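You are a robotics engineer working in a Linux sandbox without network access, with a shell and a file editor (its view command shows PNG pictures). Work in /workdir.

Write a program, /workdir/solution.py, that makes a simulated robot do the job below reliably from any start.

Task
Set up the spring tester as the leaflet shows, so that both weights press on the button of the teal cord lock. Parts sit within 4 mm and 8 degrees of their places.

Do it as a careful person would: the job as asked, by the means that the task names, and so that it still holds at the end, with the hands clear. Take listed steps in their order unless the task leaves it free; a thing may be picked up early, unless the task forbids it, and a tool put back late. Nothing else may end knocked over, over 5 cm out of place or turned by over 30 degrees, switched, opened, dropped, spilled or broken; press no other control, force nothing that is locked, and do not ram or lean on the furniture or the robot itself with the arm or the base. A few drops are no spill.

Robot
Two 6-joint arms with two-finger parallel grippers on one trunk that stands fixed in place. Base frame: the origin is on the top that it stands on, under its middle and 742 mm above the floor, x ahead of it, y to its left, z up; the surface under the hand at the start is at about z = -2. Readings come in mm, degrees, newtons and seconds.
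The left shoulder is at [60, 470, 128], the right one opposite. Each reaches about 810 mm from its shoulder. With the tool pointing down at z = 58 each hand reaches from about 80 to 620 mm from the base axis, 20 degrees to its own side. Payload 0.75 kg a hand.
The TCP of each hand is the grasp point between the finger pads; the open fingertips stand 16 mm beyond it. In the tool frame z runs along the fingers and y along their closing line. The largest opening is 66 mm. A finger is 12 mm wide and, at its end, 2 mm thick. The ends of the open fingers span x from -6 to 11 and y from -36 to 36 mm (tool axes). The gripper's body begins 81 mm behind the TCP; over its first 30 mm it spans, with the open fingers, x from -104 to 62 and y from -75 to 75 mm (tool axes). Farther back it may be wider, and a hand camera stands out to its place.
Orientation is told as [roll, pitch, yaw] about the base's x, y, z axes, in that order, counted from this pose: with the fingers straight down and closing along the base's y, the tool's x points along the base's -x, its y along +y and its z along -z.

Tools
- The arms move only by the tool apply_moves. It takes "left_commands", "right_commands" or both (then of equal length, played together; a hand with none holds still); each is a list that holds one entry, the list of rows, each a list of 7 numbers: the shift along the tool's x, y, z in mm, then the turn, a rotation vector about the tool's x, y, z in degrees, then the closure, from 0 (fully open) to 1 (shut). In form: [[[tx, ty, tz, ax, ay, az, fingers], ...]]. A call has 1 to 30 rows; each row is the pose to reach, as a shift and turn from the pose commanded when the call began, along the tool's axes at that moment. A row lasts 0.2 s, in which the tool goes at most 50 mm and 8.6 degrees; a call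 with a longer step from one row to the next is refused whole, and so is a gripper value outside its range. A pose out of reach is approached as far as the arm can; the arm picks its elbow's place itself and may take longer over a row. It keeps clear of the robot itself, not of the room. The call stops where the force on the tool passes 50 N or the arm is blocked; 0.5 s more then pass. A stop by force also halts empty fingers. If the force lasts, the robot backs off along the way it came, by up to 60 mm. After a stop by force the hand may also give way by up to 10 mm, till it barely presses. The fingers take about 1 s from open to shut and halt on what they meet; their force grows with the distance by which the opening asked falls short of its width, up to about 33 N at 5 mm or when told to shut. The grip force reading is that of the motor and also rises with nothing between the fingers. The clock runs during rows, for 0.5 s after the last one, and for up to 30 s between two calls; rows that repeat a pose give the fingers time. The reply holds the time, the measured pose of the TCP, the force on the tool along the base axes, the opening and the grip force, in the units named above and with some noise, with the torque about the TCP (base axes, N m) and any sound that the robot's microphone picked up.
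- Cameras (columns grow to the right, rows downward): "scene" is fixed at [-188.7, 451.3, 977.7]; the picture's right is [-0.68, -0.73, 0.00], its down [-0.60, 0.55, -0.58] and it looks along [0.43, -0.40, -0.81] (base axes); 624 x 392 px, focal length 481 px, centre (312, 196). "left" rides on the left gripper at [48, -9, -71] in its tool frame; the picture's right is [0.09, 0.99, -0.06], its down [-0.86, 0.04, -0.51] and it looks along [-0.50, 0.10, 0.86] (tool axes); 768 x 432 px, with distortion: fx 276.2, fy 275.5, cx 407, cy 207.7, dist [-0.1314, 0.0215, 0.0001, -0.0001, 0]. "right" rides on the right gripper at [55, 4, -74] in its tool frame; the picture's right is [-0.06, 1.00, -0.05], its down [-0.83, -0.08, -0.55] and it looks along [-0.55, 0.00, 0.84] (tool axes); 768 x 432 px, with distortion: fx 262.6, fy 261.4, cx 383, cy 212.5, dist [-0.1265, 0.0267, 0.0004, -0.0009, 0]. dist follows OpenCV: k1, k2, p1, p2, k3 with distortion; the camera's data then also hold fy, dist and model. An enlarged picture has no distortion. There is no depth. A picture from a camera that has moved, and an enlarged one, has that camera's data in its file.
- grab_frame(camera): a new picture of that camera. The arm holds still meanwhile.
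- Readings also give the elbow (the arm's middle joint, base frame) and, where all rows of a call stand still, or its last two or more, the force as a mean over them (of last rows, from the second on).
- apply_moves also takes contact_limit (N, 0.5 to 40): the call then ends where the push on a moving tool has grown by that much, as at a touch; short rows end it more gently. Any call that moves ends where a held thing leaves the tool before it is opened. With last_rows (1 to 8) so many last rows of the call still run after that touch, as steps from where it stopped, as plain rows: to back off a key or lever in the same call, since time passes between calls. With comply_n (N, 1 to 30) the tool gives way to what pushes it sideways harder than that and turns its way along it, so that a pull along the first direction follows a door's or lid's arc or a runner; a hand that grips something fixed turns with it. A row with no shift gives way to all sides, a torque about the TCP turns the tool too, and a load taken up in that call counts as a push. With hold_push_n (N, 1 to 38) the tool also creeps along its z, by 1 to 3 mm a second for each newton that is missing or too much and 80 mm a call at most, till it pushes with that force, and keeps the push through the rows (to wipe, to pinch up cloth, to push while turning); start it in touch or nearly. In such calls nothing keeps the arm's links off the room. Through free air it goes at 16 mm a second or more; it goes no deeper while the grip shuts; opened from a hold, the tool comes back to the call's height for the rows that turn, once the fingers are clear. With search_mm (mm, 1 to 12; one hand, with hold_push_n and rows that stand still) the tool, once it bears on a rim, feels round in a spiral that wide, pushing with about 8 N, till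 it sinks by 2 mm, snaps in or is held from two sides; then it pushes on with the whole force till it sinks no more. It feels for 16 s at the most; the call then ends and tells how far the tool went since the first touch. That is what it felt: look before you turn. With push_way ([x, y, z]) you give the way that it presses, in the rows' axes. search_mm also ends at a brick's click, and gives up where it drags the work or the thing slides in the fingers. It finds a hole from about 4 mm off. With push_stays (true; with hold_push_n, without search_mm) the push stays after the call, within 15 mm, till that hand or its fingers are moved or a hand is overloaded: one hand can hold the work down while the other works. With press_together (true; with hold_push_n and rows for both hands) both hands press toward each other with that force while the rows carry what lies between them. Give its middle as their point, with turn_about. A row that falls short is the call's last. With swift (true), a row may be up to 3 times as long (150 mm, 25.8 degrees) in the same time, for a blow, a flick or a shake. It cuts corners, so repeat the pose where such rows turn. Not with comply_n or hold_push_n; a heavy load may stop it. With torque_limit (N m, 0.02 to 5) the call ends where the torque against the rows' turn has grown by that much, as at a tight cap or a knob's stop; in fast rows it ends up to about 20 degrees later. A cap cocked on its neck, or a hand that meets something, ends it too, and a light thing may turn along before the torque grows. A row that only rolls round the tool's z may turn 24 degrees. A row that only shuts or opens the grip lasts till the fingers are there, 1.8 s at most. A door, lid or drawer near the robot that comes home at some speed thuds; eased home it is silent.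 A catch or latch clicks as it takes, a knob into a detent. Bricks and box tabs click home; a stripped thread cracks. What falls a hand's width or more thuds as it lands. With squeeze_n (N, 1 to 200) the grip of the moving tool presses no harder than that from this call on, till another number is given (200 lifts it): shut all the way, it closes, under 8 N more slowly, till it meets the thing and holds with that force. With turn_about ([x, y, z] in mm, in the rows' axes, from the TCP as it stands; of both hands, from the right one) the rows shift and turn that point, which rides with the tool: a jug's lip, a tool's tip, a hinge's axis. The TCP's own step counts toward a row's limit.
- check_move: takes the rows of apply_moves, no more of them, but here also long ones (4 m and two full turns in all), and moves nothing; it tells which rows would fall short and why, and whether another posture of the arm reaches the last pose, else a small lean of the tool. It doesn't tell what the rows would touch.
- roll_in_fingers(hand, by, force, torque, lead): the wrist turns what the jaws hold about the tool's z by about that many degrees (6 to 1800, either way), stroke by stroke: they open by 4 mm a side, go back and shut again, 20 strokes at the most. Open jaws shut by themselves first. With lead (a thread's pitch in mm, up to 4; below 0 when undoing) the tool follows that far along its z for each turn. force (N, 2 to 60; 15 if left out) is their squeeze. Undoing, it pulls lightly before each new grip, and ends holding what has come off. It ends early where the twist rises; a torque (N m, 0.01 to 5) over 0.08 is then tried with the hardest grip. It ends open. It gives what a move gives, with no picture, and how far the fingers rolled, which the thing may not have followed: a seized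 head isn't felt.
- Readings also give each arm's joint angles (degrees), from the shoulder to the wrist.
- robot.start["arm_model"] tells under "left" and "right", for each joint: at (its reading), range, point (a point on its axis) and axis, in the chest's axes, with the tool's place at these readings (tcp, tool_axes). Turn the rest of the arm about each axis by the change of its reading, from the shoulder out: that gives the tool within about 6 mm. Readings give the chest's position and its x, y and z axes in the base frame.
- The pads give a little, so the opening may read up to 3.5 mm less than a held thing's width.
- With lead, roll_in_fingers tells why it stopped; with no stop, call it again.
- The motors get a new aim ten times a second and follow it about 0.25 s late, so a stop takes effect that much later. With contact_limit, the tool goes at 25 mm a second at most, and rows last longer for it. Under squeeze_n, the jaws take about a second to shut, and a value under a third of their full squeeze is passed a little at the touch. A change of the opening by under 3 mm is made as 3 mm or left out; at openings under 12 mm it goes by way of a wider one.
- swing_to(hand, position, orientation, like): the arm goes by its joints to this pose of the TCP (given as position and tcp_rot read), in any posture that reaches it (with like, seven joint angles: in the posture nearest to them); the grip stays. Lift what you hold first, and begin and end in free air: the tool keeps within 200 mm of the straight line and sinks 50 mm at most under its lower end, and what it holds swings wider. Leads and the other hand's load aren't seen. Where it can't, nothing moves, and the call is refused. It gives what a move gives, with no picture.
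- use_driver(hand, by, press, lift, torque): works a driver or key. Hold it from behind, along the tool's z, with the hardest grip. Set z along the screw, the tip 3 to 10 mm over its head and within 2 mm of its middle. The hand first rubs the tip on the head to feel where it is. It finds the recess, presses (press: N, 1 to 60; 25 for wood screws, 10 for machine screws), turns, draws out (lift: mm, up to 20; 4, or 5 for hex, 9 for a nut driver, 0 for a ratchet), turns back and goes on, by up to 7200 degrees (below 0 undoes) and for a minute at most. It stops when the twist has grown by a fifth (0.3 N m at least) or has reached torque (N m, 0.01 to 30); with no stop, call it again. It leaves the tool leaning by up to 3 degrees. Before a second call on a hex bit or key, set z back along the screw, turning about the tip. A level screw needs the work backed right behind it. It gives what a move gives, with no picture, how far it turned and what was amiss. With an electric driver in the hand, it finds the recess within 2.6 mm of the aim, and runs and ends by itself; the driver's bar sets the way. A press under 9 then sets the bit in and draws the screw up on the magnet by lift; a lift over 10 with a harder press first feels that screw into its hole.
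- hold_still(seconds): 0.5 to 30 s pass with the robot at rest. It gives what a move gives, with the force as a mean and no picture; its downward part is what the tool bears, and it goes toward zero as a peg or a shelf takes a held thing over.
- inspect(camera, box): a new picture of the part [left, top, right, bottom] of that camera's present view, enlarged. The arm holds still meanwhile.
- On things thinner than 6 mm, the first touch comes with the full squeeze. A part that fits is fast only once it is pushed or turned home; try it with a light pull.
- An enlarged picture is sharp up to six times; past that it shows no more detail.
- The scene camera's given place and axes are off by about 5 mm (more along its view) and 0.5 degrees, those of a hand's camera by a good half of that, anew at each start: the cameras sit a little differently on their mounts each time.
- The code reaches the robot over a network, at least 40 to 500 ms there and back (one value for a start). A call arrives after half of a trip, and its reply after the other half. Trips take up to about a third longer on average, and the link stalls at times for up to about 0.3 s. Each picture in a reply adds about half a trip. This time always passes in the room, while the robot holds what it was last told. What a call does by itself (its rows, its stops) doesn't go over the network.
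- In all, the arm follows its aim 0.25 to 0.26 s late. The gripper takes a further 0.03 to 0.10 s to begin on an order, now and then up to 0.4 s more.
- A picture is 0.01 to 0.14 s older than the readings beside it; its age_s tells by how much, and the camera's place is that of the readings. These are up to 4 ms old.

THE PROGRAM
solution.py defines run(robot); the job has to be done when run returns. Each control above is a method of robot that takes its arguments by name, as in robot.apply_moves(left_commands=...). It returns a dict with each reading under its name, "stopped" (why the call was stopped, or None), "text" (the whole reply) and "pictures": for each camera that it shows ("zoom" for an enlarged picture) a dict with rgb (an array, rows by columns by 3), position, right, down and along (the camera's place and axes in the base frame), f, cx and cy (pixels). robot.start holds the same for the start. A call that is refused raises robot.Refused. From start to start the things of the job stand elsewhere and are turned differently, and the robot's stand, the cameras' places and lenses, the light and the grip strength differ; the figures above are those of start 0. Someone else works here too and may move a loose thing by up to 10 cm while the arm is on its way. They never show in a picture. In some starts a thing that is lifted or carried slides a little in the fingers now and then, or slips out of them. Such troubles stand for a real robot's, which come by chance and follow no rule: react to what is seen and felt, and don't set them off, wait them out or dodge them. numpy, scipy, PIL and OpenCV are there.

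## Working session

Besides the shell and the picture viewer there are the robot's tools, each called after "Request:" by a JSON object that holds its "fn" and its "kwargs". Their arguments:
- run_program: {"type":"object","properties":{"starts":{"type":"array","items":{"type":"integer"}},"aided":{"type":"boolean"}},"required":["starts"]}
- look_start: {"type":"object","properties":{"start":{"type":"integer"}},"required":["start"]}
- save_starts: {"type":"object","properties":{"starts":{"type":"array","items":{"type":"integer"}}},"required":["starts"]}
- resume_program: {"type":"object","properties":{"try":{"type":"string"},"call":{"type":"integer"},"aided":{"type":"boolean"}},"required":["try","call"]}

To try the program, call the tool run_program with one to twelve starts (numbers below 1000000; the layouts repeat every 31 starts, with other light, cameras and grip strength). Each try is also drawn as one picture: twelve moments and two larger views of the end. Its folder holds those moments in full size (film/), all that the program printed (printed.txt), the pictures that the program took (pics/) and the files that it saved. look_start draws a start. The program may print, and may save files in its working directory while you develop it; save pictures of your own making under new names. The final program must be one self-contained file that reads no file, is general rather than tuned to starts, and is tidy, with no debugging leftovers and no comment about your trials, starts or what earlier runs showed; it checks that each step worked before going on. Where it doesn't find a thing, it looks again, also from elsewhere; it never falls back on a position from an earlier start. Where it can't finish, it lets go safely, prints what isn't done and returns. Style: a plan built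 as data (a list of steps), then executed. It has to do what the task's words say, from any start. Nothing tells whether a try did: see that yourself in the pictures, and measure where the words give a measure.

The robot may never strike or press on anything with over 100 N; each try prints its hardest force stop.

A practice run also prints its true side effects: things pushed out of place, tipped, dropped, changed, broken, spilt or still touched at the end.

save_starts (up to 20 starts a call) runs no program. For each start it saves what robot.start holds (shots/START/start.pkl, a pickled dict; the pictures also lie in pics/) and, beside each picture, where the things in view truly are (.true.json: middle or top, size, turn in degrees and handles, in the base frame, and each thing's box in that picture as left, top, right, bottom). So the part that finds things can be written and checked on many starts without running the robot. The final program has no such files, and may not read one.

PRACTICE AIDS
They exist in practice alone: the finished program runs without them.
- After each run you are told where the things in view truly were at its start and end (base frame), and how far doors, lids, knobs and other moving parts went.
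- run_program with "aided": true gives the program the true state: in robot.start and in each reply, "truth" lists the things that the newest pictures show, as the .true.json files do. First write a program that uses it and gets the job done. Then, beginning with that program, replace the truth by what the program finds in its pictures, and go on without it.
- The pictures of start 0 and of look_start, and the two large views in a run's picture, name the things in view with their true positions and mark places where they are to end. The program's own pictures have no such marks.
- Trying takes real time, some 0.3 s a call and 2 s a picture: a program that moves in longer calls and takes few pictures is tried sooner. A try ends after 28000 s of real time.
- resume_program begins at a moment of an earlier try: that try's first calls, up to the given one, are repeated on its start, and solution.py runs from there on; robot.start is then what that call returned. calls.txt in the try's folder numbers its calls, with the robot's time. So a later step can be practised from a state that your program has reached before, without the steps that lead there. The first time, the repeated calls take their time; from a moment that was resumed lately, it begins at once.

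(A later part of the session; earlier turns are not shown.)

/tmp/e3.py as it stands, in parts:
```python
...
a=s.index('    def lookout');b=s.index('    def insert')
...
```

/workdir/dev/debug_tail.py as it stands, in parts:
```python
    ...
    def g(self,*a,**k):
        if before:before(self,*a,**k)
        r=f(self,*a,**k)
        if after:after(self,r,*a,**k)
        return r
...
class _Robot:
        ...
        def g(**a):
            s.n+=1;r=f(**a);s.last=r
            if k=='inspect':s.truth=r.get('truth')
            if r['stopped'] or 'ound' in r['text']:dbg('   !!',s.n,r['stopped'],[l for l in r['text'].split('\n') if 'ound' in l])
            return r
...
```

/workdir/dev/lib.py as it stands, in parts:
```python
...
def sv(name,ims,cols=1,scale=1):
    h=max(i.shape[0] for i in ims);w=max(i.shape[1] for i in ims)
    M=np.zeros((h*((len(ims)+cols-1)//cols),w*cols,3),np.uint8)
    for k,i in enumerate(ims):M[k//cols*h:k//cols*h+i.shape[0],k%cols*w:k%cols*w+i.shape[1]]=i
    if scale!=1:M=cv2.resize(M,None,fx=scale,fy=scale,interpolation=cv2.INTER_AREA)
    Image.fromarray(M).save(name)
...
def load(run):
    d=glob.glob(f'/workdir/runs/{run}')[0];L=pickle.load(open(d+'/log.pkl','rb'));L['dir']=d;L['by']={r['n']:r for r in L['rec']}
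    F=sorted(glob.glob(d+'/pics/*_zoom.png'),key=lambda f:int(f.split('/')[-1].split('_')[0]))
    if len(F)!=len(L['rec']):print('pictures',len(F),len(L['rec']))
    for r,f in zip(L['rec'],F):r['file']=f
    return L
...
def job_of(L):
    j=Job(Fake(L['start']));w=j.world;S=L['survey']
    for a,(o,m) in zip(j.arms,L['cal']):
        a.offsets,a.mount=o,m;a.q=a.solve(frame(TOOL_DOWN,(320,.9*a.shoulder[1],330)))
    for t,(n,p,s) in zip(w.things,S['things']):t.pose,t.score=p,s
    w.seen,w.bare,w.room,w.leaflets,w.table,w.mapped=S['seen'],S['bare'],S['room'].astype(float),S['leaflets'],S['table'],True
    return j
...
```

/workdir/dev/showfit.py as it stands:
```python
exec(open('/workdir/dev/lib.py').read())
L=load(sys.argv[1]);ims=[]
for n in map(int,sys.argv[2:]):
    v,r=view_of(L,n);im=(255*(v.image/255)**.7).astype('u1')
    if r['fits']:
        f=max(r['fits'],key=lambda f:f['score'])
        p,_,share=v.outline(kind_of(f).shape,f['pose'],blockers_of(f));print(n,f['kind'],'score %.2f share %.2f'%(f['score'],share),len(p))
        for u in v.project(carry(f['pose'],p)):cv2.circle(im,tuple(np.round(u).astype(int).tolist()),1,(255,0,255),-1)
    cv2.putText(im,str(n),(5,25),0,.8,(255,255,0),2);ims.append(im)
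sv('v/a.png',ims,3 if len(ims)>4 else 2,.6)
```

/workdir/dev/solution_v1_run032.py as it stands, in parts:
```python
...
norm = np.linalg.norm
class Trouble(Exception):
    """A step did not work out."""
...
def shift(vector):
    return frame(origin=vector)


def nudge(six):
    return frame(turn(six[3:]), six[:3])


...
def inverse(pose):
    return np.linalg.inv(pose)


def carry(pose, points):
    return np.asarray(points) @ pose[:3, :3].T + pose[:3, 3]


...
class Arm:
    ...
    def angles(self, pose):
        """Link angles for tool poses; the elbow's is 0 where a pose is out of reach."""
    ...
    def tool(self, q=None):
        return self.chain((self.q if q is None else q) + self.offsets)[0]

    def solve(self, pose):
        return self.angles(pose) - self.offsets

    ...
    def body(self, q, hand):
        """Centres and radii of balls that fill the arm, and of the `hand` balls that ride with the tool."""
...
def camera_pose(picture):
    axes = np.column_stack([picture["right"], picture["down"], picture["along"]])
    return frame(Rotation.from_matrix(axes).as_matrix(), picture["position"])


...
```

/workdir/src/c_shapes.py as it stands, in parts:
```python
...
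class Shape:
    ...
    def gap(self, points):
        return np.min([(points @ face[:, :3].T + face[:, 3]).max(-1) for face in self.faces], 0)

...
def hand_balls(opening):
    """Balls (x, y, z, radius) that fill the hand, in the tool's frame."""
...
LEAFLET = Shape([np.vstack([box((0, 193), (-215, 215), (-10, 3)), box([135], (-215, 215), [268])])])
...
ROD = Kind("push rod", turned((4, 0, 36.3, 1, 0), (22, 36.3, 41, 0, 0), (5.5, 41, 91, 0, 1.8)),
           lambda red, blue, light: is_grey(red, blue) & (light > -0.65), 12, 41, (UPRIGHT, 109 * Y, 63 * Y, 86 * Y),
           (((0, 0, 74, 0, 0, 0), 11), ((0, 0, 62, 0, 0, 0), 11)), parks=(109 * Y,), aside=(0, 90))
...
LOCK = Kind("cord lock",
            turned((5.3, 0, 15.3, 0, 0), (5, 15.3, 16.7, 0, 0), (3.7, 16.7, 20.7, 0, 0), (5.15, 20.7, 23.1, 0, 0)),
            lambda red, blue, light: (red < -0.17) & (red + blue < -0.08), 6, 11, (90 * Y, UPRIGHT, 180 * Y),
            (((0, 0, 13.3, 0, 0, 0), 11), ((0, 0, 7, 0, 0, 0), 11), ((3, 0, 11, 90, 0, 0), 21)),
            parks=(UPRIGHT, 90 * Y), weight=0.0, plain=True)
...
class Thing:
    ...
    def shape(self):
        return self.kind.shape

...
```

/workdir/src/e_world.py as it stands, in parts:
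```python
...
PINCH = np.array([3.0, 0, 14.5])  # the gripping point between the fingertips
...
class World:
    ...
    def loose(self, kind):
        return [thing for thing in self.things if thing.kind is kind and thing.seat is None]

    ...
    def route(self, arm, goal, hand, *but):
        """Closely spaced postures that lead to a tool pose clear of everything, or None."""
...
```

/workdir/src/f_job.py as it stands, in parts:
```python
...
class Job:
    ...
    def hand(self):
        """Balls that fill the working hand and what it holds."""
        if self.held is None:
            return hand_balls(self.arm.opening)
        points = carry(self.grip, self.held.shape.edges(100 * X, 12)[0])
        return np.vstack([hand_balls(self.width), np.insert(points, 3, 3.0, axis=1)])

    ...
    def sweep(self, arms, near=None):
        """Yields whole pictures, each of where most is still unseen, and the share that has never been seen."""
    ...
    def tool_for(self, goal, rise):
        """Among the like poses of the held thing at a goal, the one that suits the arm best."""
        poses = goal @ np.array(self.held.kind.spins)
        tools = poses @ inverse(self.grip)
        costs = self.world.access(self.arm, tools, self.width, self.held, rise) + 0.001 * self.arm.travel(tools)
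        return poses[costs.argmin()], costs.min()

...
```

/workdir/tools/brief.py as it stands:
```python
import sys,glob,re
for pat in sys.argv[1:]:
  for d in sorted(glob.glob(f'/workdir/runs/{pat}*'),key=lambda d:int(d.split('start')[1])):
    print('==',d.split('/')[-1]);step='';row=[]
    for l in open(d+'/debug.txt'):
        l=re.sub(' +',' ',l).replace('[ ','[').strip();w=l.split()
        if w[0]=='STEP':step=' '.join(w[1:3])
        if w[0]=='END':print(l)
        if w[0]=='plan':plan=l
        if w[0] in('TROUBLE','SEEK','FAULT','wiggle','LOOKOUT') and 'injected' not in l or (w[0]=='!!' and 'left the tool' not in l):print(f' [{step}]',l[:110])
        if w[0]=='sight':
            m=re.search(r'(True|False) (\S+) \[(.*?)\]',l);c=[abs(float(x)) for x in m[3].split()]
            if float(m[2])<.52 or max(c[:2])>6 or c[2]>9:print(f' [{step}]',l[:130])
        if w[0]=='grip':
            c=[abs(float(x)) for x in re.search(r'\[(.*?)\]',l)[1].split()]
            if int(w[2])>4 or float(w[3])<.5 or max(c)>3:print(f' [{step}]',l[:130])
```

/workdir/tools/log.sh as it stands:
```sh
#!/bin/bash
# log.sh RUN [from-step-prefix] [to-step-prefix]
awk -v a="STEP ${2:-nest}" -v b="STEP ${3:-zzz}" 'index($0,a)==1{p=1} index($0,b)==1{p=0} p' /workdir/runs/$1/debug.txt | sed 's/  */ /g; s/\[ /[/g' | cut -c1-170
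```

Request:
{"fn": "run_program", "kwargs": {"starts": [2038], "aided": true}}

```text
start 2038: the program ran to its end; ended at 1271 s after 559 calls; force stops 0; side effects: the hand isn't clear of tester rod; picture: runs/051_start2038/film.png
truly, at the start (base frame, mm): tester base middle [327.0, 0.0, 2.0], turned 160.0 degrees; brass nest middle [228.0, -193.0, 1.0], turned 76.0 degrees; cord lock middle [255.0, 106.0, -2.0], turned -77.0 degrees; tester post middle [236.0, 262.0, 35.0], turned 125.0 degrees; tester post middle [284.0, 276.0, 35.0], turned -7.0 degrees; guide bridge middle [164.0, 0.0, 0.0], turned -160.0 degrees; push rod middle [82.0, 82.0, 39.0], turned 108.0 degrees; ring weight middle [230.0, 72.0, 2.0], turned 97.0 degrees; ring weight middle [432.0, -247.0, 2.0], turned 112.0 degrees; tester rack middle [272.0, 229.0, 4.0], turned -73.0 degrees; leaflet middle [538.0, 188.0, 126.0], turned -74.0 degrees; teal lock button middle [252.0, 117.0, -2.0], slid to -0.0 (shut 0.0, open 4.0); large lock barrel middle [309.0, -366.0, 19.0], turned -18.0 degrees; large lock barrel middle [337.0, -392.0, 19.0], turned -78.0 degrees; barrel rack middle [337.0, -392.0, 2.0], turned -43.0 degrees; large lock barrel middle [365.0, -418.0, 19.0], turned -33.0 degrees
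truly, at the end (base frame, mm): tester base middle [327.0, 1.0, 2.0], turned 160.0 degrees; brass nest middle [327.0, 1.0, 13.0], turned 70.0 degrees; cord lock middle [327.0, 1.0, 21.0], turned -4.0 degrees; tester post middle [366.0, -13.0, 31.0], turned 102.0 degrees; tester post middle [287.0, 15.0, 31.0], turned -96.0 degrees; guide bridge middle [326.0, 1.0, 58.0], turned -20.0 degrees; push rod middle [326.0, 1.0, 81.0], turned -15.0 degrees; ring weight middle [230.0, 72.0, 2.0], turned 97.0 degrees; ring weight middle [432.0, -247.0, 2.0], turned 112.0 degrees; teal lock button middle [327.0, 1.0, 33.0], slid to -0.0 (shut 0.0, open 4.0); tester rack middle [272.0, 229.0, 4.0], turned -74.0 degrees; leaflet middle [538.0, 188.0, 126.0], turned -74.0 degrees; large lock barrel middle [309.0, -366.0, 19.0], turned -18.0 degrees; barrel rack middle [337.0, -392.0, 2.0], turned -43.0 degrees
truly, parts that move: teal lock button slides from 0 (shut) to 4 (open) mm: -0 at the start, -0 to 0.3 on the way, -0 at the end
second post into the base: the left arm stopped: stopped in row 8 (left hand): the held thing left the tool; the commanded pose is now the measured one
```

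```bash
cd /workdir; python3 tools/brief.py 051 | cut -c1-150; grep "push rod 0.[5-9]" runs/051_start2038/debug.txt | sed 's/  */ /g'; tools/log.sh 051_start2038 "cord lock" "first post" | grep -v "^ line\|settle" | cut -c1-170; tools/log.sh 051_start2038 "push rod" | grep -v "^ line\|settle\|examine" | cut -c1-170; cat > dev/track.py <<'E'
exec(open('/workdir/dev/lib.py').read())
L=load(sys.argv[1]);last=None;prevn=None
for r in L['rec']:
    for x in r['truth'] or ():
        if x['name']==sys.argv[2]:
            c=np.array(x['centre'])
            if last is None or norm(c-last)>1.8:print('prev',prevn,'now',r['n'],c,x['yaw'])
            last=c;prevn=r['n']
E
python3 dev/track.py 051_start2038 "push rod"
```

```text
== 051_start2038
 [cord lock] sight 204 weight False 0.33 [-0.52 -1.22 0.06 -0.01 -0.38 -0.09] at [236. 66.3 3.4] z[-0.03 -0.01 1. ] err [6. -5.7 1.4]
 [second post] TROUBLE 315 the left arm stopped: stopped in row 8 (left hand): the held thing left the tool; the commanded po
 [second post] SEEK post
 [bridge onto] sight 374 bridge False 0.09 [0.57 1.91 -0.48 0. -0.05 2.07] at [172.1 -1.9 2.9] z[0. -0. 1.] err [56.1 -67.9 2.9]
 [bridge onto] SEEK bridge
 [bridge onto] LOOKOUT bridge [0. -30. 0.]
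 [push rod] sight 424 push rod False 0.05 [-3.74 -1.75 -0.68 -0.03 0.11 0. ] at [84.1 76.3 40.2] z[0.01 0. 1. ] err [33.1 -100.7 27.2]
 [push rod] SEEK push rod
END call 559 t 1270.5 cpu 397
 examine 103 push rod 0.8 at [87.9 78.2 40.5] z[ 0. -0. 1.] err [ 5.9 -3.8 1.5]
 examine 457 push rod 0.57 at [ 56.2 172.5 14.9] z[-0.29 0.9 -0.33] err [ 5.2 -4.5 1.9]
STEP cord lock into the nest, button up call 198 t 413.8 cpu 79
 plan cord lock left 11.5 lean 6.0 [-62. -59. 96. 3. 49. 15.] (array([222. , -113.55, -0.98]), array([0., 1., 0.])) 20.2 s
 go 199 right [320. -423. 330.] [11. -94. 75. 1. 109. 12.] off [-0.8 0.3 0. ]
 go 201 left [261. 105. 36.] [-61. -62. 95. 3. 54. 15.] off [1. 1.8 -0.2]
 sight 203 cord lock True 0.72 [-1.03 -1.76 5.24 -0.16 -0.04 -0.26] at [261.1 100. -0.8] z[-0.22 0.97 0.02] err [6.1 -6. 1.2]
 sight 204 weight False 0.33 [-0.52 -1.22 0.06 -0.01 -0.38 -0.09] at [236. 66.3 3.4] z[-0.03 -0.01 1. ] err [6. -5.7 1.4]
 plan cord lock left 9.3 lean 44.0 [-54. -67. 125. -112. 21. 134.] (array([168. , 150. , -6.28]), array([0., 0., 1.])) 20.7 s
 go 205 left [258. 113. 39.] [-54. -72. 124. -94. 19. 115.] off [0.2 0.7 -1.6]
 sight 207 cord lock True 0.76 [-0.25 0.43 1.45 -0.38 -0.09 -0.31] at [260.9 100.4 0.6] z[-0.22 0.98 0.02] err [5.9 -5.6 2.6]
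 sight 208 weight True 0.71 [-0.55 -0.56 1.33 -0.76 0.9 -0.23] at [235.9 66.6 4.3] z[-0. 0. 1.] err [5.9 -5.4 2.3]
 plan cord lock left 9.1 lean 44.0 [-54. -67. 125. -112. 21. 134.] (array([168. , 150. , -6.28]), array([0., 0., 1.])) 20.6 s
 grip 224 4 0.81 [-0.53 0.73 0.05 0.11 -1.07 0.13] 9.6 at [262.3 99.1 29.2] z[-0.21 0.98 -0.01] err [6.3 -4.9 2.2]
 go 226 left [180. 147. 45.] [-56. -49. 85. -22. 95. -34.] off [-0.2 0.3 -1. ]
 grip 228 4 0.57 [-0.16 0. 0.26 -0.01 0.22 -0.01] 9.6 at [167.8 150.4 30.4] z[-0. -0.01 1. ] err [7.8 -4.6 1.4]
 plan cord lock left 0.9 lean 8.0 [-74. -73. 114. 10. 44. -35.] None 0.9 s
 go 239 left [170. 149. 54.] [-74. -77. 112. 10. 50. -35.] off [0.3 0.9 0.1]
 sight 241 cord lock True 0.76 [-1.14 0.27 0.28 -0.13 -0.09 0.01] at [167.6 150.5 2.7] z[0. 0. 1.] err [6.6 -4.5 1.7]
 plan cord lock left 0.6 lean 8.0 [-75. -73. 115. 10. 44. -35.] None 0.9 s
 grip 248 4 0.71 [-1.01 -0.31 -0.09 -0.07 -0.27 0.01] 9.9 at [168.5 149.6 34.3] z[-0.01 0.01 1. ] err [6.5 -4.4 1.3]
 go 249 left [333. -6. 65.] [-63. -41. 54. 9. 73. -30.] off [-0. 3.3 1. ]
 sight 252 base True 0.78 [-0.03 0.08 0.3 -0.04 0.8 0.28] at [332.6 -4.9 3.5] z[0.01 -0. 1. ] err [5.6 -4.9 1.5]
 grip 253 4 0.58 [0.2 -0.03 0.46 0.01 0.12 -0. ] 9.9 at [332.9 -2.5 46. ] z[-0.01 -0. 1. ] err [5.9 -5.5 1. ]
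 sight 258 base True 0.78 [0.15 0.04 -0.01 -0.02 0.01 0.04] at [332.8 -4.9 3.5] z[0.01 0. 1. ] err [5.8 -4.9 1.5]
 grip 259 4 0.57 [-0.51 0. 1.18 -0.26 0.64 0.04] 9.9 at [332.9 -5.7 34.7] z[0.01 -0.01 1. ] err [5.9 -5.7 -0.3]
 sight 273 base True 0.8 [-0.05 0.09 -0.09 -0.02 -0.04 -0.02] at [332.7 -4.8 3.4] z[0. 0. 1.] err [5.7 -4.8 1.4]
 sight 274 cord lock True 0.71 [0.04 -0.03 0.1 -0.16 -1.03 0.01] at [332.9 -4.8 22.5] z[-0.01 0. 1. ] err [5.9 -4.8 1.5]
STEP push rod through the bridge call 420 t 856.4 cpu 182
 plan push rod left 0.4 lean 7.0 [-89. -70. 97. 9. 59. -32.] None 1.0 s
 go 422 left [89. 77. 123.] [-89. -73. 93. 8. 66. -32.] off [0.7 0.1 0.4]
 sight 424 push rod False 0.05 [-3.74 -1.75 -0.68 -0.03 0.11 0. ] at [84.1 76.3 40.2] z[0.01 0. 1. ] err [33.1 -100.7 27.2]
 SEEK push rod
 go 426 left [102. 153. 281.] [-78. -84. 76. -5. 103. -81.] off [1.4 0.1 1.4]
 go 434 left [79. 53. 264.] [-93. -67. 57. 15. 102. -93.] off [0.5 0.5 -1.1]
 go 443 left [154. 53. 264.] [-84. -65. 55. 15. 101. -83.] off [-1.9 -1.6 0.4]
 go 452 left [4. 153. 264.] [-107. -84. 79. 14. 100. -108.] off [-0.7 -0.4 -0.4]
 go 460 left [204. 135. 264.] [-69. -84. 78. 6. 88. -11.] off [-0.5 -1.6 -1.3]
 go 469 left [253. 252. 281.] [-48. -85. 76. 2. 110. -20.] off [-0.2 0.7 1. ]
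 go 476 left [279. 35. 264.] [-65. -58. 43. 5. 97. -6.] off [-0.6 -0.9 0.6]
 plan push rod left 25.3 lean 4.0 [-96. -81. 125. 10. 45. -30.] (array([137.58, 0.42, 27.96]), array([0.67, -0.67, -0.33])) 9.9 s
 go 486 left [48. 196. 75.] [-96. -88. 120. 10. 57. -29.] off [1.2 -0.4 0.6]
 sight 488 push rod True 0.74 [0.75 -0.11 -0.32 0.25 0.08 0.11] at [57. 172.3 14.6] z[-0.29 0.9 -0.32] err [6. -4.7 1.6]
 plan push rod left 25.0 lean 4.0 [-96. -80. 125. 10. 45. -30.] (array([137.58, 0.42, 27.96]), array([0.67, -0.67, -0.33])) 9.5 s
 grip 494 4 0.69 [-0.42 -0.07 0.07 -0.07 -0.1 0.28] 9.6 at [56.5 170.8 69.5] z[-0.28 0.9 -0.33] err [6.5 -5.2 2.5]
 go 496 left [186. -48. 49.] [-77. -35. 46. 3. 85. 147.] off [-1.3 0.1 0.6]
 grip 498 4 0.66 [0.02 0.02 0.07 -0.01 2.32 0.01] 9.4 at [166.7 -29.9 42.4] z[0.67 -0.68 -0.29] err [4.7 -3.9 1.4]
 plan push rod right 20.0 lean 64.0 [49. -46. 100. 77. 67. -138.] None 9.5 s
 go 510 left [320. 423. 330.] [-12. -94. 75. 5. 111. -13.] off [-1.4 0.6 -0.1]
 go 513 right [188. -52. 69.] [49. -53. 100. 74. 68. -130.] off [1.6 -2.8 -3. ]
 sight 515 push rod True 0.81 [2.5 3.3 -1.54 -0.07 0.05 -5.9 ] at [171.5 -29. 12.4] z[0.6 -0.74 -0.32] err [5.5 -3. 0.4]
 plan push rod right 20.9 lean 64.0 [50. -48. 104. 83. 63. -140.] None 9.1 s
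 grip 527 4 0.56 [0.04 -0.19 -0.34 0.2 0.29 0.21] 9.6 at [171.1 -30.3 61. ] z[0.59 -0.74 -0.31] err [6.1 -3.3 -0. ]
 go 529 right [258. 2. 152.] [84. -50. 63. -45. 80. -80.] off [0.2 -1.8 -1.1]
 sight 531 base True 0.75 [-0.25 0.08 -1.36 -0.65 -0.9 -0.37] at [332.4 -4.6 2.3] z[-0.01 0.01 1. ] err [5.4 -5.6 0.3]
 grip 532 4 0.59 [0.14 0.06 -0.29 -0.1 0. -0.1 ] 9.6 at [269.5 -1.2 126.3] z[0.01 0.01 1. ] err [4.5 -4.2 0.3]
 sight 536 base True 0.69 [-0.54 -0.4 0.18 -0.08 -0.08 0.02] at [331.9 -5.1 2.4] z[-0.01 0.01 1. ] err [4.9 -6.1 0.4]
 grip 537 4 0.7 [-0.02 -0. 0.05 -0.01 0.01 -0.01] 9.6 at [329.5 -3.6 113.8] z[-0.01 0.01 1. ] err [4.5 -5.6 0.8]
 sight 558 base True 0.7 [-0.37 -0.05 -0.13 0.01 -0.15 -0.1 ] at [331.6 -5.1 2.3] z[-0.01 0.01 1. ] err [4.6 -6.1 0.3]
 sight 559 push rod True 0.67 [-0.12 0.16 0.3 -0.39 0.24 -0.01] at [330.3 -4.1 82.6] z[-0.01 0.02 1. ] err [4.3 -5.1 1.6]
STEP first weight onto the rod call 559 t 1270.5 cpu 397
END call 559 t 1270.5 cpu 397
prev None now 7 [82. 82. 39.] 108.0
prev 384 now 391 [ 51. 177.  13.] -72.0
prev 488 now 494 [ 50. 176.  67.] -74.0
prev 494 now 498 [162. -26.  41.] 141.0
prev 498 now 515 [166. -26.  12.] 161.0
prev 515 now 527 [165. -27.  61.] 162.0
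prev 527 now 531 [265.   3. 126.] -16.0
prev 532 now 536 [325.   2. 113.] -16.0
prev 537 now 558 [326.   1.  81.] -15.0
```

```bash
cd /workdir; tools/log.sh 051_start2038 "bridge" "push rod" | cut -c1-170 | head -24; python3 dev/track.py 051_start2038 "guide bridge"; python3 dev/showfit.py 051_start2038 377 383 384 391; cat > dev/tgap.py <<'E'
exec(open('/workdir/dev/lib.py').read())
L=load(sys.argv[1]);j=job_of(L);w=j.world;w.workers=j.arms
for m in L['mot']:
    if int(sys.argv[2])<=m['n']<=int(sys.argv[3]):
        arm=j.arms[m['side']=='right'];Q=np.vstack([m['q0'],m['path'],m['q1']])
        Q=np.vstack([np.linspace(a,b,4) for a,b in zip(Q,Q[1:])])
        H=hand_balls(21);c,r=arm.body(Q,H);g=ROD.shape.gap(carry(inverse(w.rod.pose),c))-r
        i,k=np.unravel_index(g.argmin(),g.shape)
        print(m['n'],len(m['path']),'gap %.1f'%g.min(),'at',i//4,'ball',H[k-9] if k>=9 else k,'end %.1f'%g[-1].min(),'rod top in tool',carry(inverse(arm.tool(Q[i]))@w.rod.pose,91*Z).round())
E
python3 dev/tgap.py 051_start2038 201 250
```

```text
STEP bridge onto the posts call 369 t 771.0 cpu 174
 plan bridge left 0.7 lean 8.0 [-75. -45. 71. -4. 67. 88.] None 0.4 s
 go 372 left [169. -5. 44.] [-75. -47. 69. -3. 71. 87.] off [1.3 -0.2 -0.5]
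 sight 374 bridge False 0.09 [0.57 1.91 -0.48 0. -0.05 2.07] at [172.1 -1.9 2.9] z[0. -0. 1.] err [56.1 -67.9 2.9]
 SEEK bridge
 go 376 left [185. 96. 264.] [-68. -73. 65. -5. 99. 79.] off [-0. 0.6 0.1]
 examine 379 bridge 0.69 at [121.9 60.6 -0.9] z[-0.01 0.07 1. ] err [5.9 -5.4 -0.9]
 plan bridge left 1.3 lean 8.0 [-76. -59. 97. -6. 51. 91.] None 0.3 s
 go 381 left [142. 68. 44.] [-76. -63. 95. -5. 57. 90.] off [-0.8 -1.4 0.6]
 sight 383 bridge True 0.79 [0.37 0.59 3.02 0.44 -0.3 0.11] at [122.2 61.2 2.2] z[-0.01 0.06 1. ] err [6.2 -4.8 2.2]
 sight 384 push rod True 0.68 [-0.05 -0.17 0.38 -0.03 0.11 0. ] at [87.8 78. 40.9] z[0. 0. 1.] err [5.8 -4. 1.9]
 plan bridge left 0.8 lean 8.0 [-76. -60. 96. -5. 52. 90.] None 0.3 s
 settle 1 [-0.48 -0.04 1.64] [-0.08 0. -0.1 ]
 line 386 [-0.25 0.13 -0.76] [-2.0, 4.3, -1.0]
 settle 0 [-0.25 0.13 -0.76] [0.19 -0. -0.26]
 grip 391 4 0.69 [-0.6 -0.61 0.04 1.13 0.15 0.62] 21.3 at [122. 60.3 32.3] z[-0.01 0.04 1. ] err [6. -4.7 1.3]
 LOOKOUT bridge [0. -30. 0.]
 go 393 left [312. -28. 98.] [-67. -37. 41. 12. 84. -49.] off [1.1 0.9 -1.5]
 sight 395 base True 0.71 [0.13 0.16 -0.1 -0.32 0.64 -0.04] at [332.2 -4.4 3.1] z[0. -0. 1.] err [5.2 -5.4 1.1]
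 grip 396 4 0.71 [0.06 -0.13 -0.13 0.96 0.12 -0.16] 21.3 at [332.6 -33.8 82.2] z[0. 0. 1.] err [5.6 -5.8 1.2]
 line 397 [1.13 -0.79 -0.88] [2.9, -6.0, -1.3]
 line 398 [0.08 0.67 0.27] [0.5, -1.1, -1.0]
 sight 400 base True 0.84 [-0.21 0.02 0.36 0.01 0.06 0.01] at [332. -4.4 3.5] z[0. -0. 1.] err [5. -5.4 1.5]
 grip 401 4 0.71 [0.01 -0.07 0.01 0.58 0.03 -0.13] 21.3 at [332.7 -4.3 73.9] z[0.01 0.01 1. ] err [5.7 -5.3 0.9]
prev None now 7 [164.   0.   0.] -160.0
prev 369 now 374 [116.  66.   0.] -161.0
prev 384 now 391 [116.  65.  31.] -162.0
prev 391 now 395 [327. -28.  81.] -20.0
prev 396 now 400 [327.   1.  73.] -20.0
prev 401 now 419 [326.   1.  58.] -20.0
201 25 gap 69.5 at 22 ball [ -5. -65. -86.  19.] end 70.9 rod top in tool [   7. -175.  -51.]
205 25 gap 70.9 at 0 ball [ -5. -65. -86.  19.] end 80.2 rod top in tool [   7. -176.  -51.]
209 3 gap 80.1 at 0 ball [ -5. -65. -86.  19.] end 80.3 rod top in tool [ -30. -174.  -37.]
210 3 gap 80.3 at 0 ball [ -5. -65. -86.  19.] end 81.4 rod top in tool [ -28. -174.  -35.]
211 3 gap 80.3 at 0 ball [ -5. -65. -86.  19.] end 81.1 rod top in tool [ -30. -174.  -34.]
212 3 gap 80.3 at 0 ball [ -5. -65. -86.  19.] end 80.6 rod top in tool [ -30. -174.  -34.]
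213 7 gap 79.7 at 7 ball [ -5. -65. -86.  19.] end 79.7 rod top in tool [ -50. -172.  -53.]
214 3 gap 79.7 at 0 ball [ -5. -65. -86.  19.] end 80.6 rod top in tool [ -50. -172.  -53.]
215 3 gap 80.3 at 0 ball [ -5. -65. -86.  19.] end 80.6 rod top in tool [ -49. -174.  -54.]
216 3 gap 79.9 at 3 ball [ -5. -65. -86.  19.] end 79.9 rod top in tool [ -48. -174.  -54.]
217 3 gap 79.9 at 0 ball [ -5. -65. -86.  19.] end 80.6 rod top in tool [ -48. -174.  -54.]
218 3 gap 80.3 at 0 ball [ -5. -65. -86.  19.] end 80.7 rod top in tool [ -49. -174.  -54.]
219 3 gap 80.3 at 0 ball [ -5. -65. -86.  19.] end 80.3 rod top in tool [ -49. -174.  -54.]
220 1 gap 80.3 at 1 ball [ -5. -65. -86.  19.] end 80.3 rod top in tool [ -48. -174.  -55.]
221 1 gap 80.1 at 1 ball [ -5. -65. -86.  19.] end 80.1 rod top in tool [ -48. -174.  -55.]
222 8 gap 80.1 at 5 ball [ -5. -65. -86.  19.] end 80.2 rod top in tool [ -30. -174.  -37.]
226 45 gap 72.0 at 35 ball [  7.3  -11.53  15.     0.92] end 73.3 rod top in tool [ 36. -86.  70.]
229 7 gap 73.3 at 0 ball [  9.4  -17.41  -6.     4.49] end 73.6 rod top in tool [ 81. -90.  20.]
230 3 gap 73.4 at 0 ball [  9.4  -17.41  -6.     4.49] end 74.1 rod top in tool [ 94. -90.   8.]
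231 3 gap 73.4 at 0 ball [  9.4  -17.41  -6.     4.49] end 74.2 rod top in tool [ 96. -90.   6.]
232 3 gap 73.4 at 0 ball [  9.4  -17.41  -6.     4.49] end 74.2 rod top in tool [ 98. -90.   4.]
233 3 gap 73.4 at 0 ball [  9.4  -17.41  -6.     4.49] end 74.0 rod top in tool [100. -90.   2.]
234 3 gap 73.4 at 0 ball [  9.4  -17.41  -6.     4.49] end 74.1 rod top in tool [102. -90.   1.]
235 3 gap 73.4 at 0 ball [  9.4  -17.41  -6.     4.49] end 74.3 rod top in tool [103. -90.  -1.]
236 4 gap 73.4 at 1 ball [  9.4  -17.41  -6.     4.49] end 74.2 rod top in tool [105. -90.  -3.]
237 1 gap 74.2 at 0 ball [  9.4  -17.41  -6.     4.49] end 75.1 rod top in tool [101. -90.   2.]
238 9 gap 75.0 at 6 ball [  9.4  -17.41  -6.     4.49] end 76.2 rod top in tool [ 81. -91.  23.]
239 23 gap 47.3 at 20 ball [ -5. -65. -86.  19.] end 47.4 rod top in tool [   3. -108.  -32.]
242 3 gap 46.1 at 3 ball [ -5. -65. -86.  19.] end 46.1 rod top in tool [   2. -107.  -32.]
243 8 gap 24.1 at 8 ball [ -5. -65. -86.  19.] end 24.1 rod top in tool [  -2. -108.  -64.]
244 1 gap 24.1 at 1 ball [ -5. -65. -86.  19.] end 24.1 rod top in tool [  -2. -107.  -64.]
245 1 gap 24.0 at 1 ball [ -5. -65. -86.  19.] end 24.0 rod top in tool [  -1. -107.  -64.]
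246 9 gap 24.0 at 0 ball [ -5. -65. -86.  19.] end 45.9 rod top in tool [  -1. -107.  -64.]
249 20 gap 46.0 at 0 ball [ -5. -65. -86.  19.] end 160.8 rod top in tool [   3. -107.  -33.]Traceback (most recent call last):
  File "/workdir/dev/showfit.py", line 4, in <module>
    v,r=view_of(L,n);im=(255*(v.image/255)**.7).astype('u1')
        ~~~~~~~^^^^^
  File "<string>", line 39, in view_of
KeyError: 377
```

View /workdir/v/a.png

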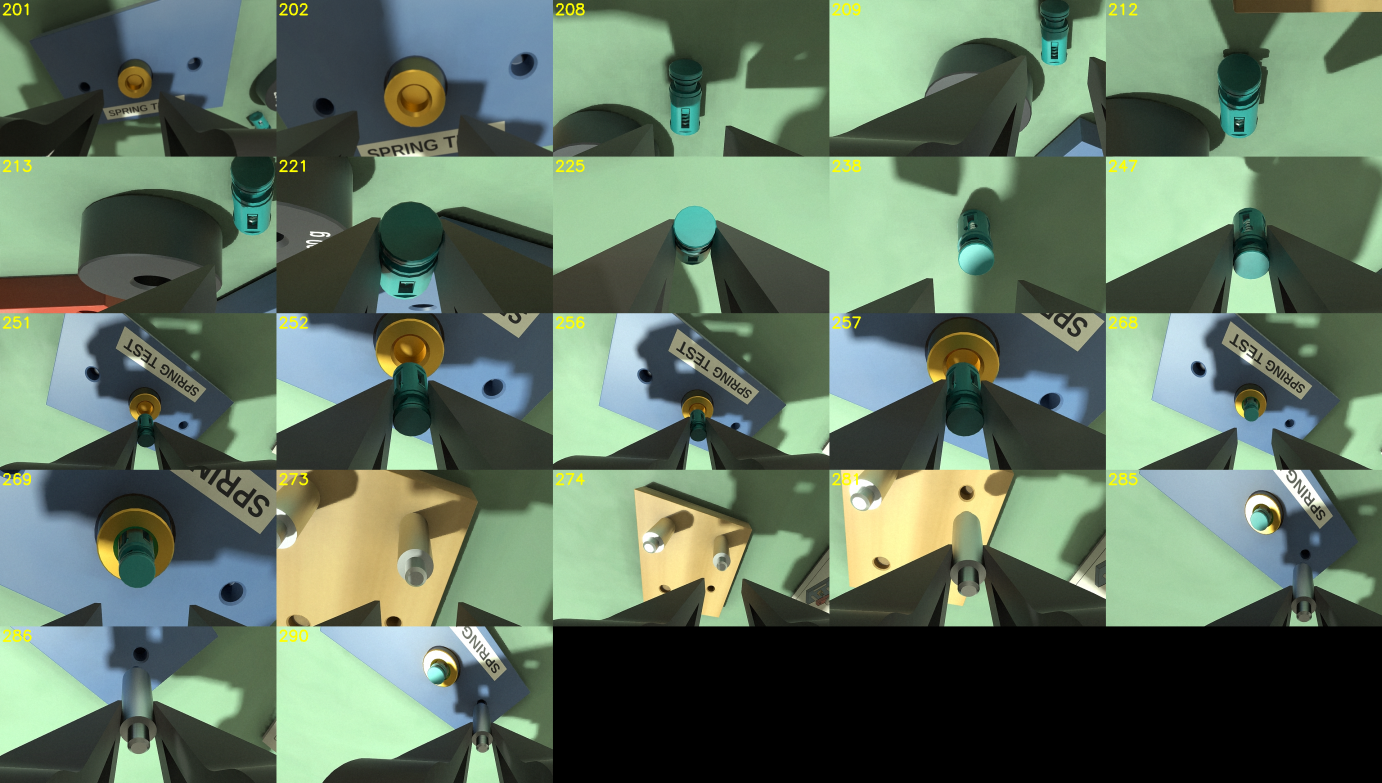

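```bash
cd /workdir; cat > dev/t2038b.py <<'E'
exec(open('/workdir/dev/lib.py').read())
L=load('051_start2038');j=job_of(L);w=j.world;w.workers=j.arms;arm=j.arms[0]
d='/workdir/runs/050_start2038'
calls=[l.split() for l in open(d+'/calls.txt') if 'inspect' in l]
F=sorted(glob.glob(d+'/pics/*_zoom.png'),key=lambda f:int(f.split('/')[-1].split('_')[0]))
for c,f in zip(calls,F):
    if 205<=int(c[0])<=251 or 370<int(c[0])<500:
        J=json.load(open(f[:-3]+'json'));q=arm.angles(camera_pose(J)@inverse(arm.told_mount));T=arm.tool(q);out=[]
        if int(c[0])>300:
            if norm(T-Tl)>2:print(c[0],c[1],T[:3,3].round(),q.round())
            Tl=T;continue
        Tl=T
        for dz in(0,-15,-30):
            Q=arm.solve(shift(dz*Z)@T)[None];H=hand_balls(21);cc,r=arm.body(Q,H);g=(ROD.shape.gap(carry(inverse(w.rod.pose),cc))-r)[0]
            out+=['%.0f'%g.min(),H[g.argmin()-9][:3]]
        print(c[0],T[:3,3].round(),q.round(),*out,carry(inverse(shift(dz*Z)@T)@w.rod.pose,91*Z).round())
ims=[np.array(Image.open(d+'/film/'+n).convert('RGB')) for n in('06_442s.png','07_625s.png','09_1024s.png','10_1203s.png')]
sv('v/a.png',ims,2)
E
python3 dev/t2038b.py
```

```text
208 [261. 106.  38.] [-61. -65. 100.  -1.  45.  19.] 68 [ -5. -65. -86.] 68 [ -5. -65. -86.] 68 [ -5. -65. -86.] [  -6. -175.  -79.]
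209 [261. 106.  38.] [-61. -65. 100.  -1.  45.  19.] 68 [ -5. -65. -86.] 68 [ -5. -65. -86.] 68 [ -5. -65. -86.] [  -6. -175.  -79.]
212 [259. 114.  38.] [-54. -72. 124. -93.  19. 114.] 81 [ -5. -65. -86.] 81 [ -5. -65. -86.] 81 [ -5. -65. -86.] [ -52. -175.  -59.]
213 [259. 114.  38.] [-54. -72. 124. -93.  19. 114.] 81 [ -5. -65. -86.] 81 [ -5. -65. -86.] 81 [ -5. -65. -86.] [ -52. -175.  -59.]
221 [260. 113.  39.] [-54. -72. 124. -92.  18. 112.] 80 [ -5. -65. -86.] 80 [ -5. -65. -86.] 80 [ -5. -65. -86.] [ -49. -176.  -61.]
225 [156. 149.  44.] [-100.  -66.  115.   59.   65.   42.] -3 [ -5.  65. -86.] -16 [ -5.  65. -86.] -17 [ -5.  65. -86.] [  3.  72. -98.]
238 [169. 147.  52.] [-70. -76. 111.  -0.  51.  37.] 53 [-12.54 -28.89 -47.  ] 52 [-15.6  -33.65 -64.  ] 48 [-15.6  -33.65 -64.  ] [-95. -59. -52.]
247 [170. 148.  51.] [-70. -76. 112.  -1.  50.  37.] 54 [-12.54 -28.89 -47.  ] 51 [-15.6  -33.65 -64.  ] 49 [-15.6  -33.65 -64.  ] [-96. -61. -53.]
251 [332.  -6.  63.] [-61. -41.  54.   3.  72.  19.] 146 [ 16. -65. -86.] 146 [ 16. -65. -86.] 146 [ 16. -65. -86.] [ 115. -226.  -72.]
371 776.9 [333. -37. 103.] [-65. -34.  34.  10.  86. -46.]
376 783.3 [334.  -6.  86.] [-63. -40.  48.  10.  79. -45.]
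393 810.5 [336. -10. 106.] [-63. -41.  45.   9.  81. -44.]
398 818.7 [ 85.  79. 121.] [-89. -73.  94.   9.  66. -32.]
402 826.5 [102. 152. 282.] [-78. -84.  76.  -5. 103. -81.]
409 839.2 [178. 154. 283.] [-66. -80.  70.  -4. 106. -69.]
416 851.5 [153.  52. 265.] [-83. -65.  55.  15. 101. -83.]
425 867.2 [  3. 152. 264.] [-107.  -84.   78.   15.  101. -108.]
434 910.4 [253. 145. 264.] [-58. -80.  75.  -1.  90.  31.]
442 943.6 [328. 246. 263.] [-37. -84.  79.  -3.  92.  51.]
453 1027.9 [-47.  77.  67.] [-115.  -76.  120.   71.   22.   12.]
461 1049.6 [-44.  73.  71.] [-115.  -76.  120.   71.   23.   12.]
465 1066.0 [189. -53.  47.] [-77. -34.  43.   3.  86. -33.]
481 1110.2 [154.  43.  68.] [-70.  -2.   0. -36. 153. 140.]
495 1145.2 [247.   7. 134.] [-83. -52.  66.  42.  79.  94.]
```

View /workdir/v/a.png

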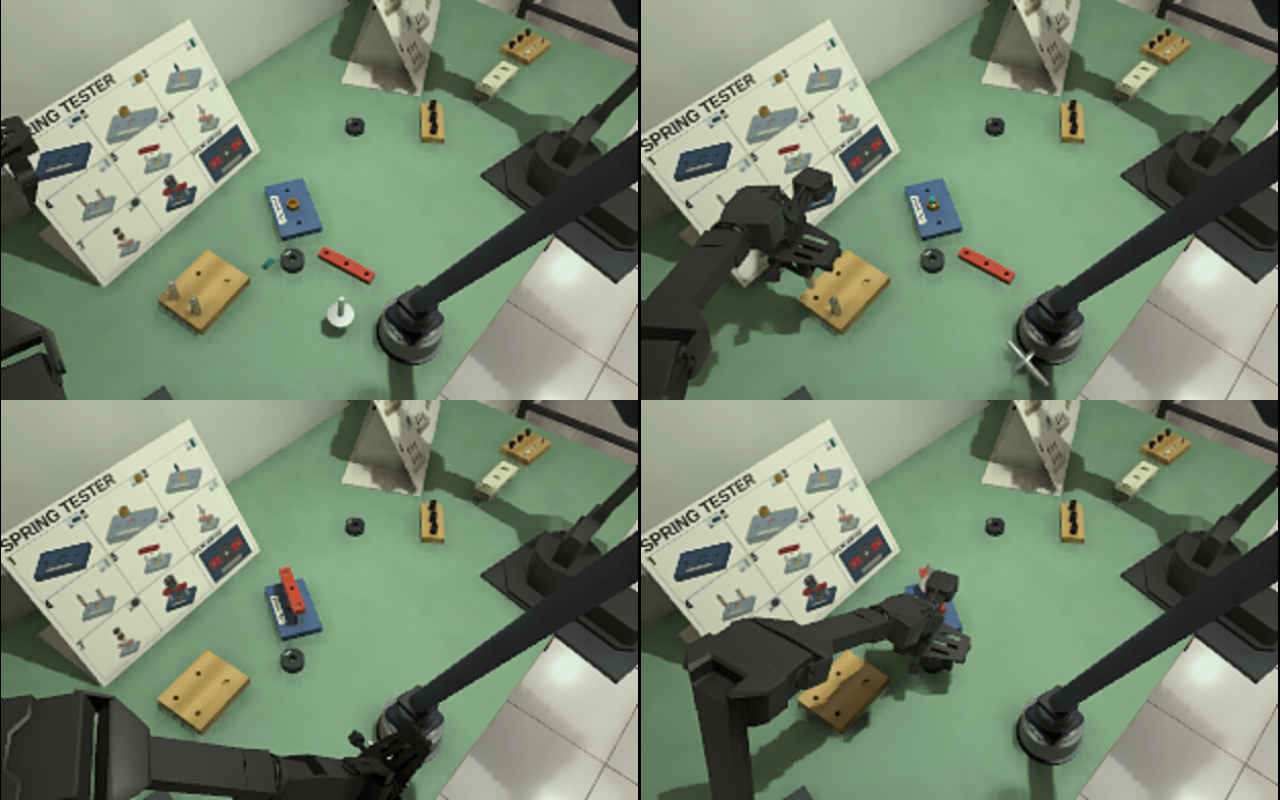

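```bash
cd /workdir; cat > dev/t2038c.py <<'E'
exec(open('/workdir/dev/lib.py').read())
L=load('051_start2038');j=job_of(L);w=j.world;w.workers=j.arms;arm=j.arm=j.arms[0]
r=L['by'][224];f=max(r['fits'],key=lambda f:f['support']);arm.q=r['q'];j.held=w.loose(LOCK)[0];j.width=11
g=inverse(r['tool'])@f['pose']
for tip in(-3,-2,-1,0,1,2,3):
    j.grip=shift(PINCH)@nudge(np.array([0,0,0,0,tip,0.]))@shift(-PINCH)@g;out=[]
    for lift in(0,4,8):
        p,c=j.tool_for(shift((168,150,-6.28+lift)),30);out+=[round(c,1),(p@inverse(j.grip))[:2,3].round()]
    print(tip,*out)
E
python3 dev/t2038c.py
cat > dev/tsurvey.py <<'E'
exec(open('/workdir/dev/lib.py').read())
from multiprocessing import Pool
def one(run):
  L=load(run);out=[run]
  for px in(380,230):
    j=job_of(L);w=j.world;w.workers=j.arms;true=w.leaflets
    w.mapped=False;w.room*=0;w.leaflets=[shift((px,y,0)) for y in(-420,0,420)]
    for t in w.things[1:]:t.score=0
    worst=[999]
    def go(tool):
        way=w.route(j.arm,tool,j.hand())
        if way is None:raise Trouble('no way')
        c,r=j.arm.body(way,j.hand());worst.append(min((LEAFLET.gap(carry(inverse(p),c))-r).min() for p in true));j.arm.q=way[-1]
    j.go=go;j.look=lambda:None;n0=None
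    try:
      for n,(v,u) in enumerate(j.sweep(j.arms)):
        if u<.04 and n0 is None:n0=n+1;w0=min(worst)
    except Trouble as e:out.append(str(e))
    out+=['|',px,n0,round(u,3),round(w0) if n0 else None,round(min(worst))]
  return out
D={}
for f in sorted(glob.glob('/workdir/runs/0[3-5]*/log.pkl')):
    d=f.split('/')[-2]
    if 'LEAFLETS' in open(f[:-7]+'debug.txt').read():D[int(d.split('start')[1])%31]=d
with Pool(2) as p:
    for k,o in zip(sorted(D),p.imap(one,[D[k] for k in sorted(D)])):print(k,*o,flush=True)
E
timeout 560 python3 dev/tsurvey.py
```

```text
-3 inf [155. 150.] inf [155. 150.] 6.1 [181. 147.]
-2 inf [155. 150.] 9.7 [181. 147.] 2.8 [181. 147.]
-1 inf [155. 150.] 3.2 [180. 147.] 2.5 [180. 147.]
0 4.8 [180. 147.] 2.5 [180. 147.] 2.2 [180. 147.]
1 2.6 [180. 147.] 2.2 [180. 147.] 2.1 [180. 147.]
2 2.3 [180. 147.] 2.0 [180. 147.] 2.0 [180. 147.]
3 2.0 [180. 147.] 2.0 [180. 147.] 2.0 [180. 147.]
0 030_start124 | 380 11 0.0 120 53 | 230 11 0.0 29 29
1 030_start125 | 380 14 0.001 113 80 | 230 13 0.002 63 41
2 042_start1118 | 380 11 0.0 240 187 | 230 10 0.0 168 153
3 030_start127 | 380 12 0.0 109 22 | 230 10 0.0 18 18
4 042_start1027 | 380 13 0.0 20 20 | 230 14 0.0 2 2
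5 030_start129 | 380 11 0.0 112 45 | 230 10 0.0 97 3
6 031_start130 | 380 11 0.0 120 102 | 230 13 0.0 43 43
```

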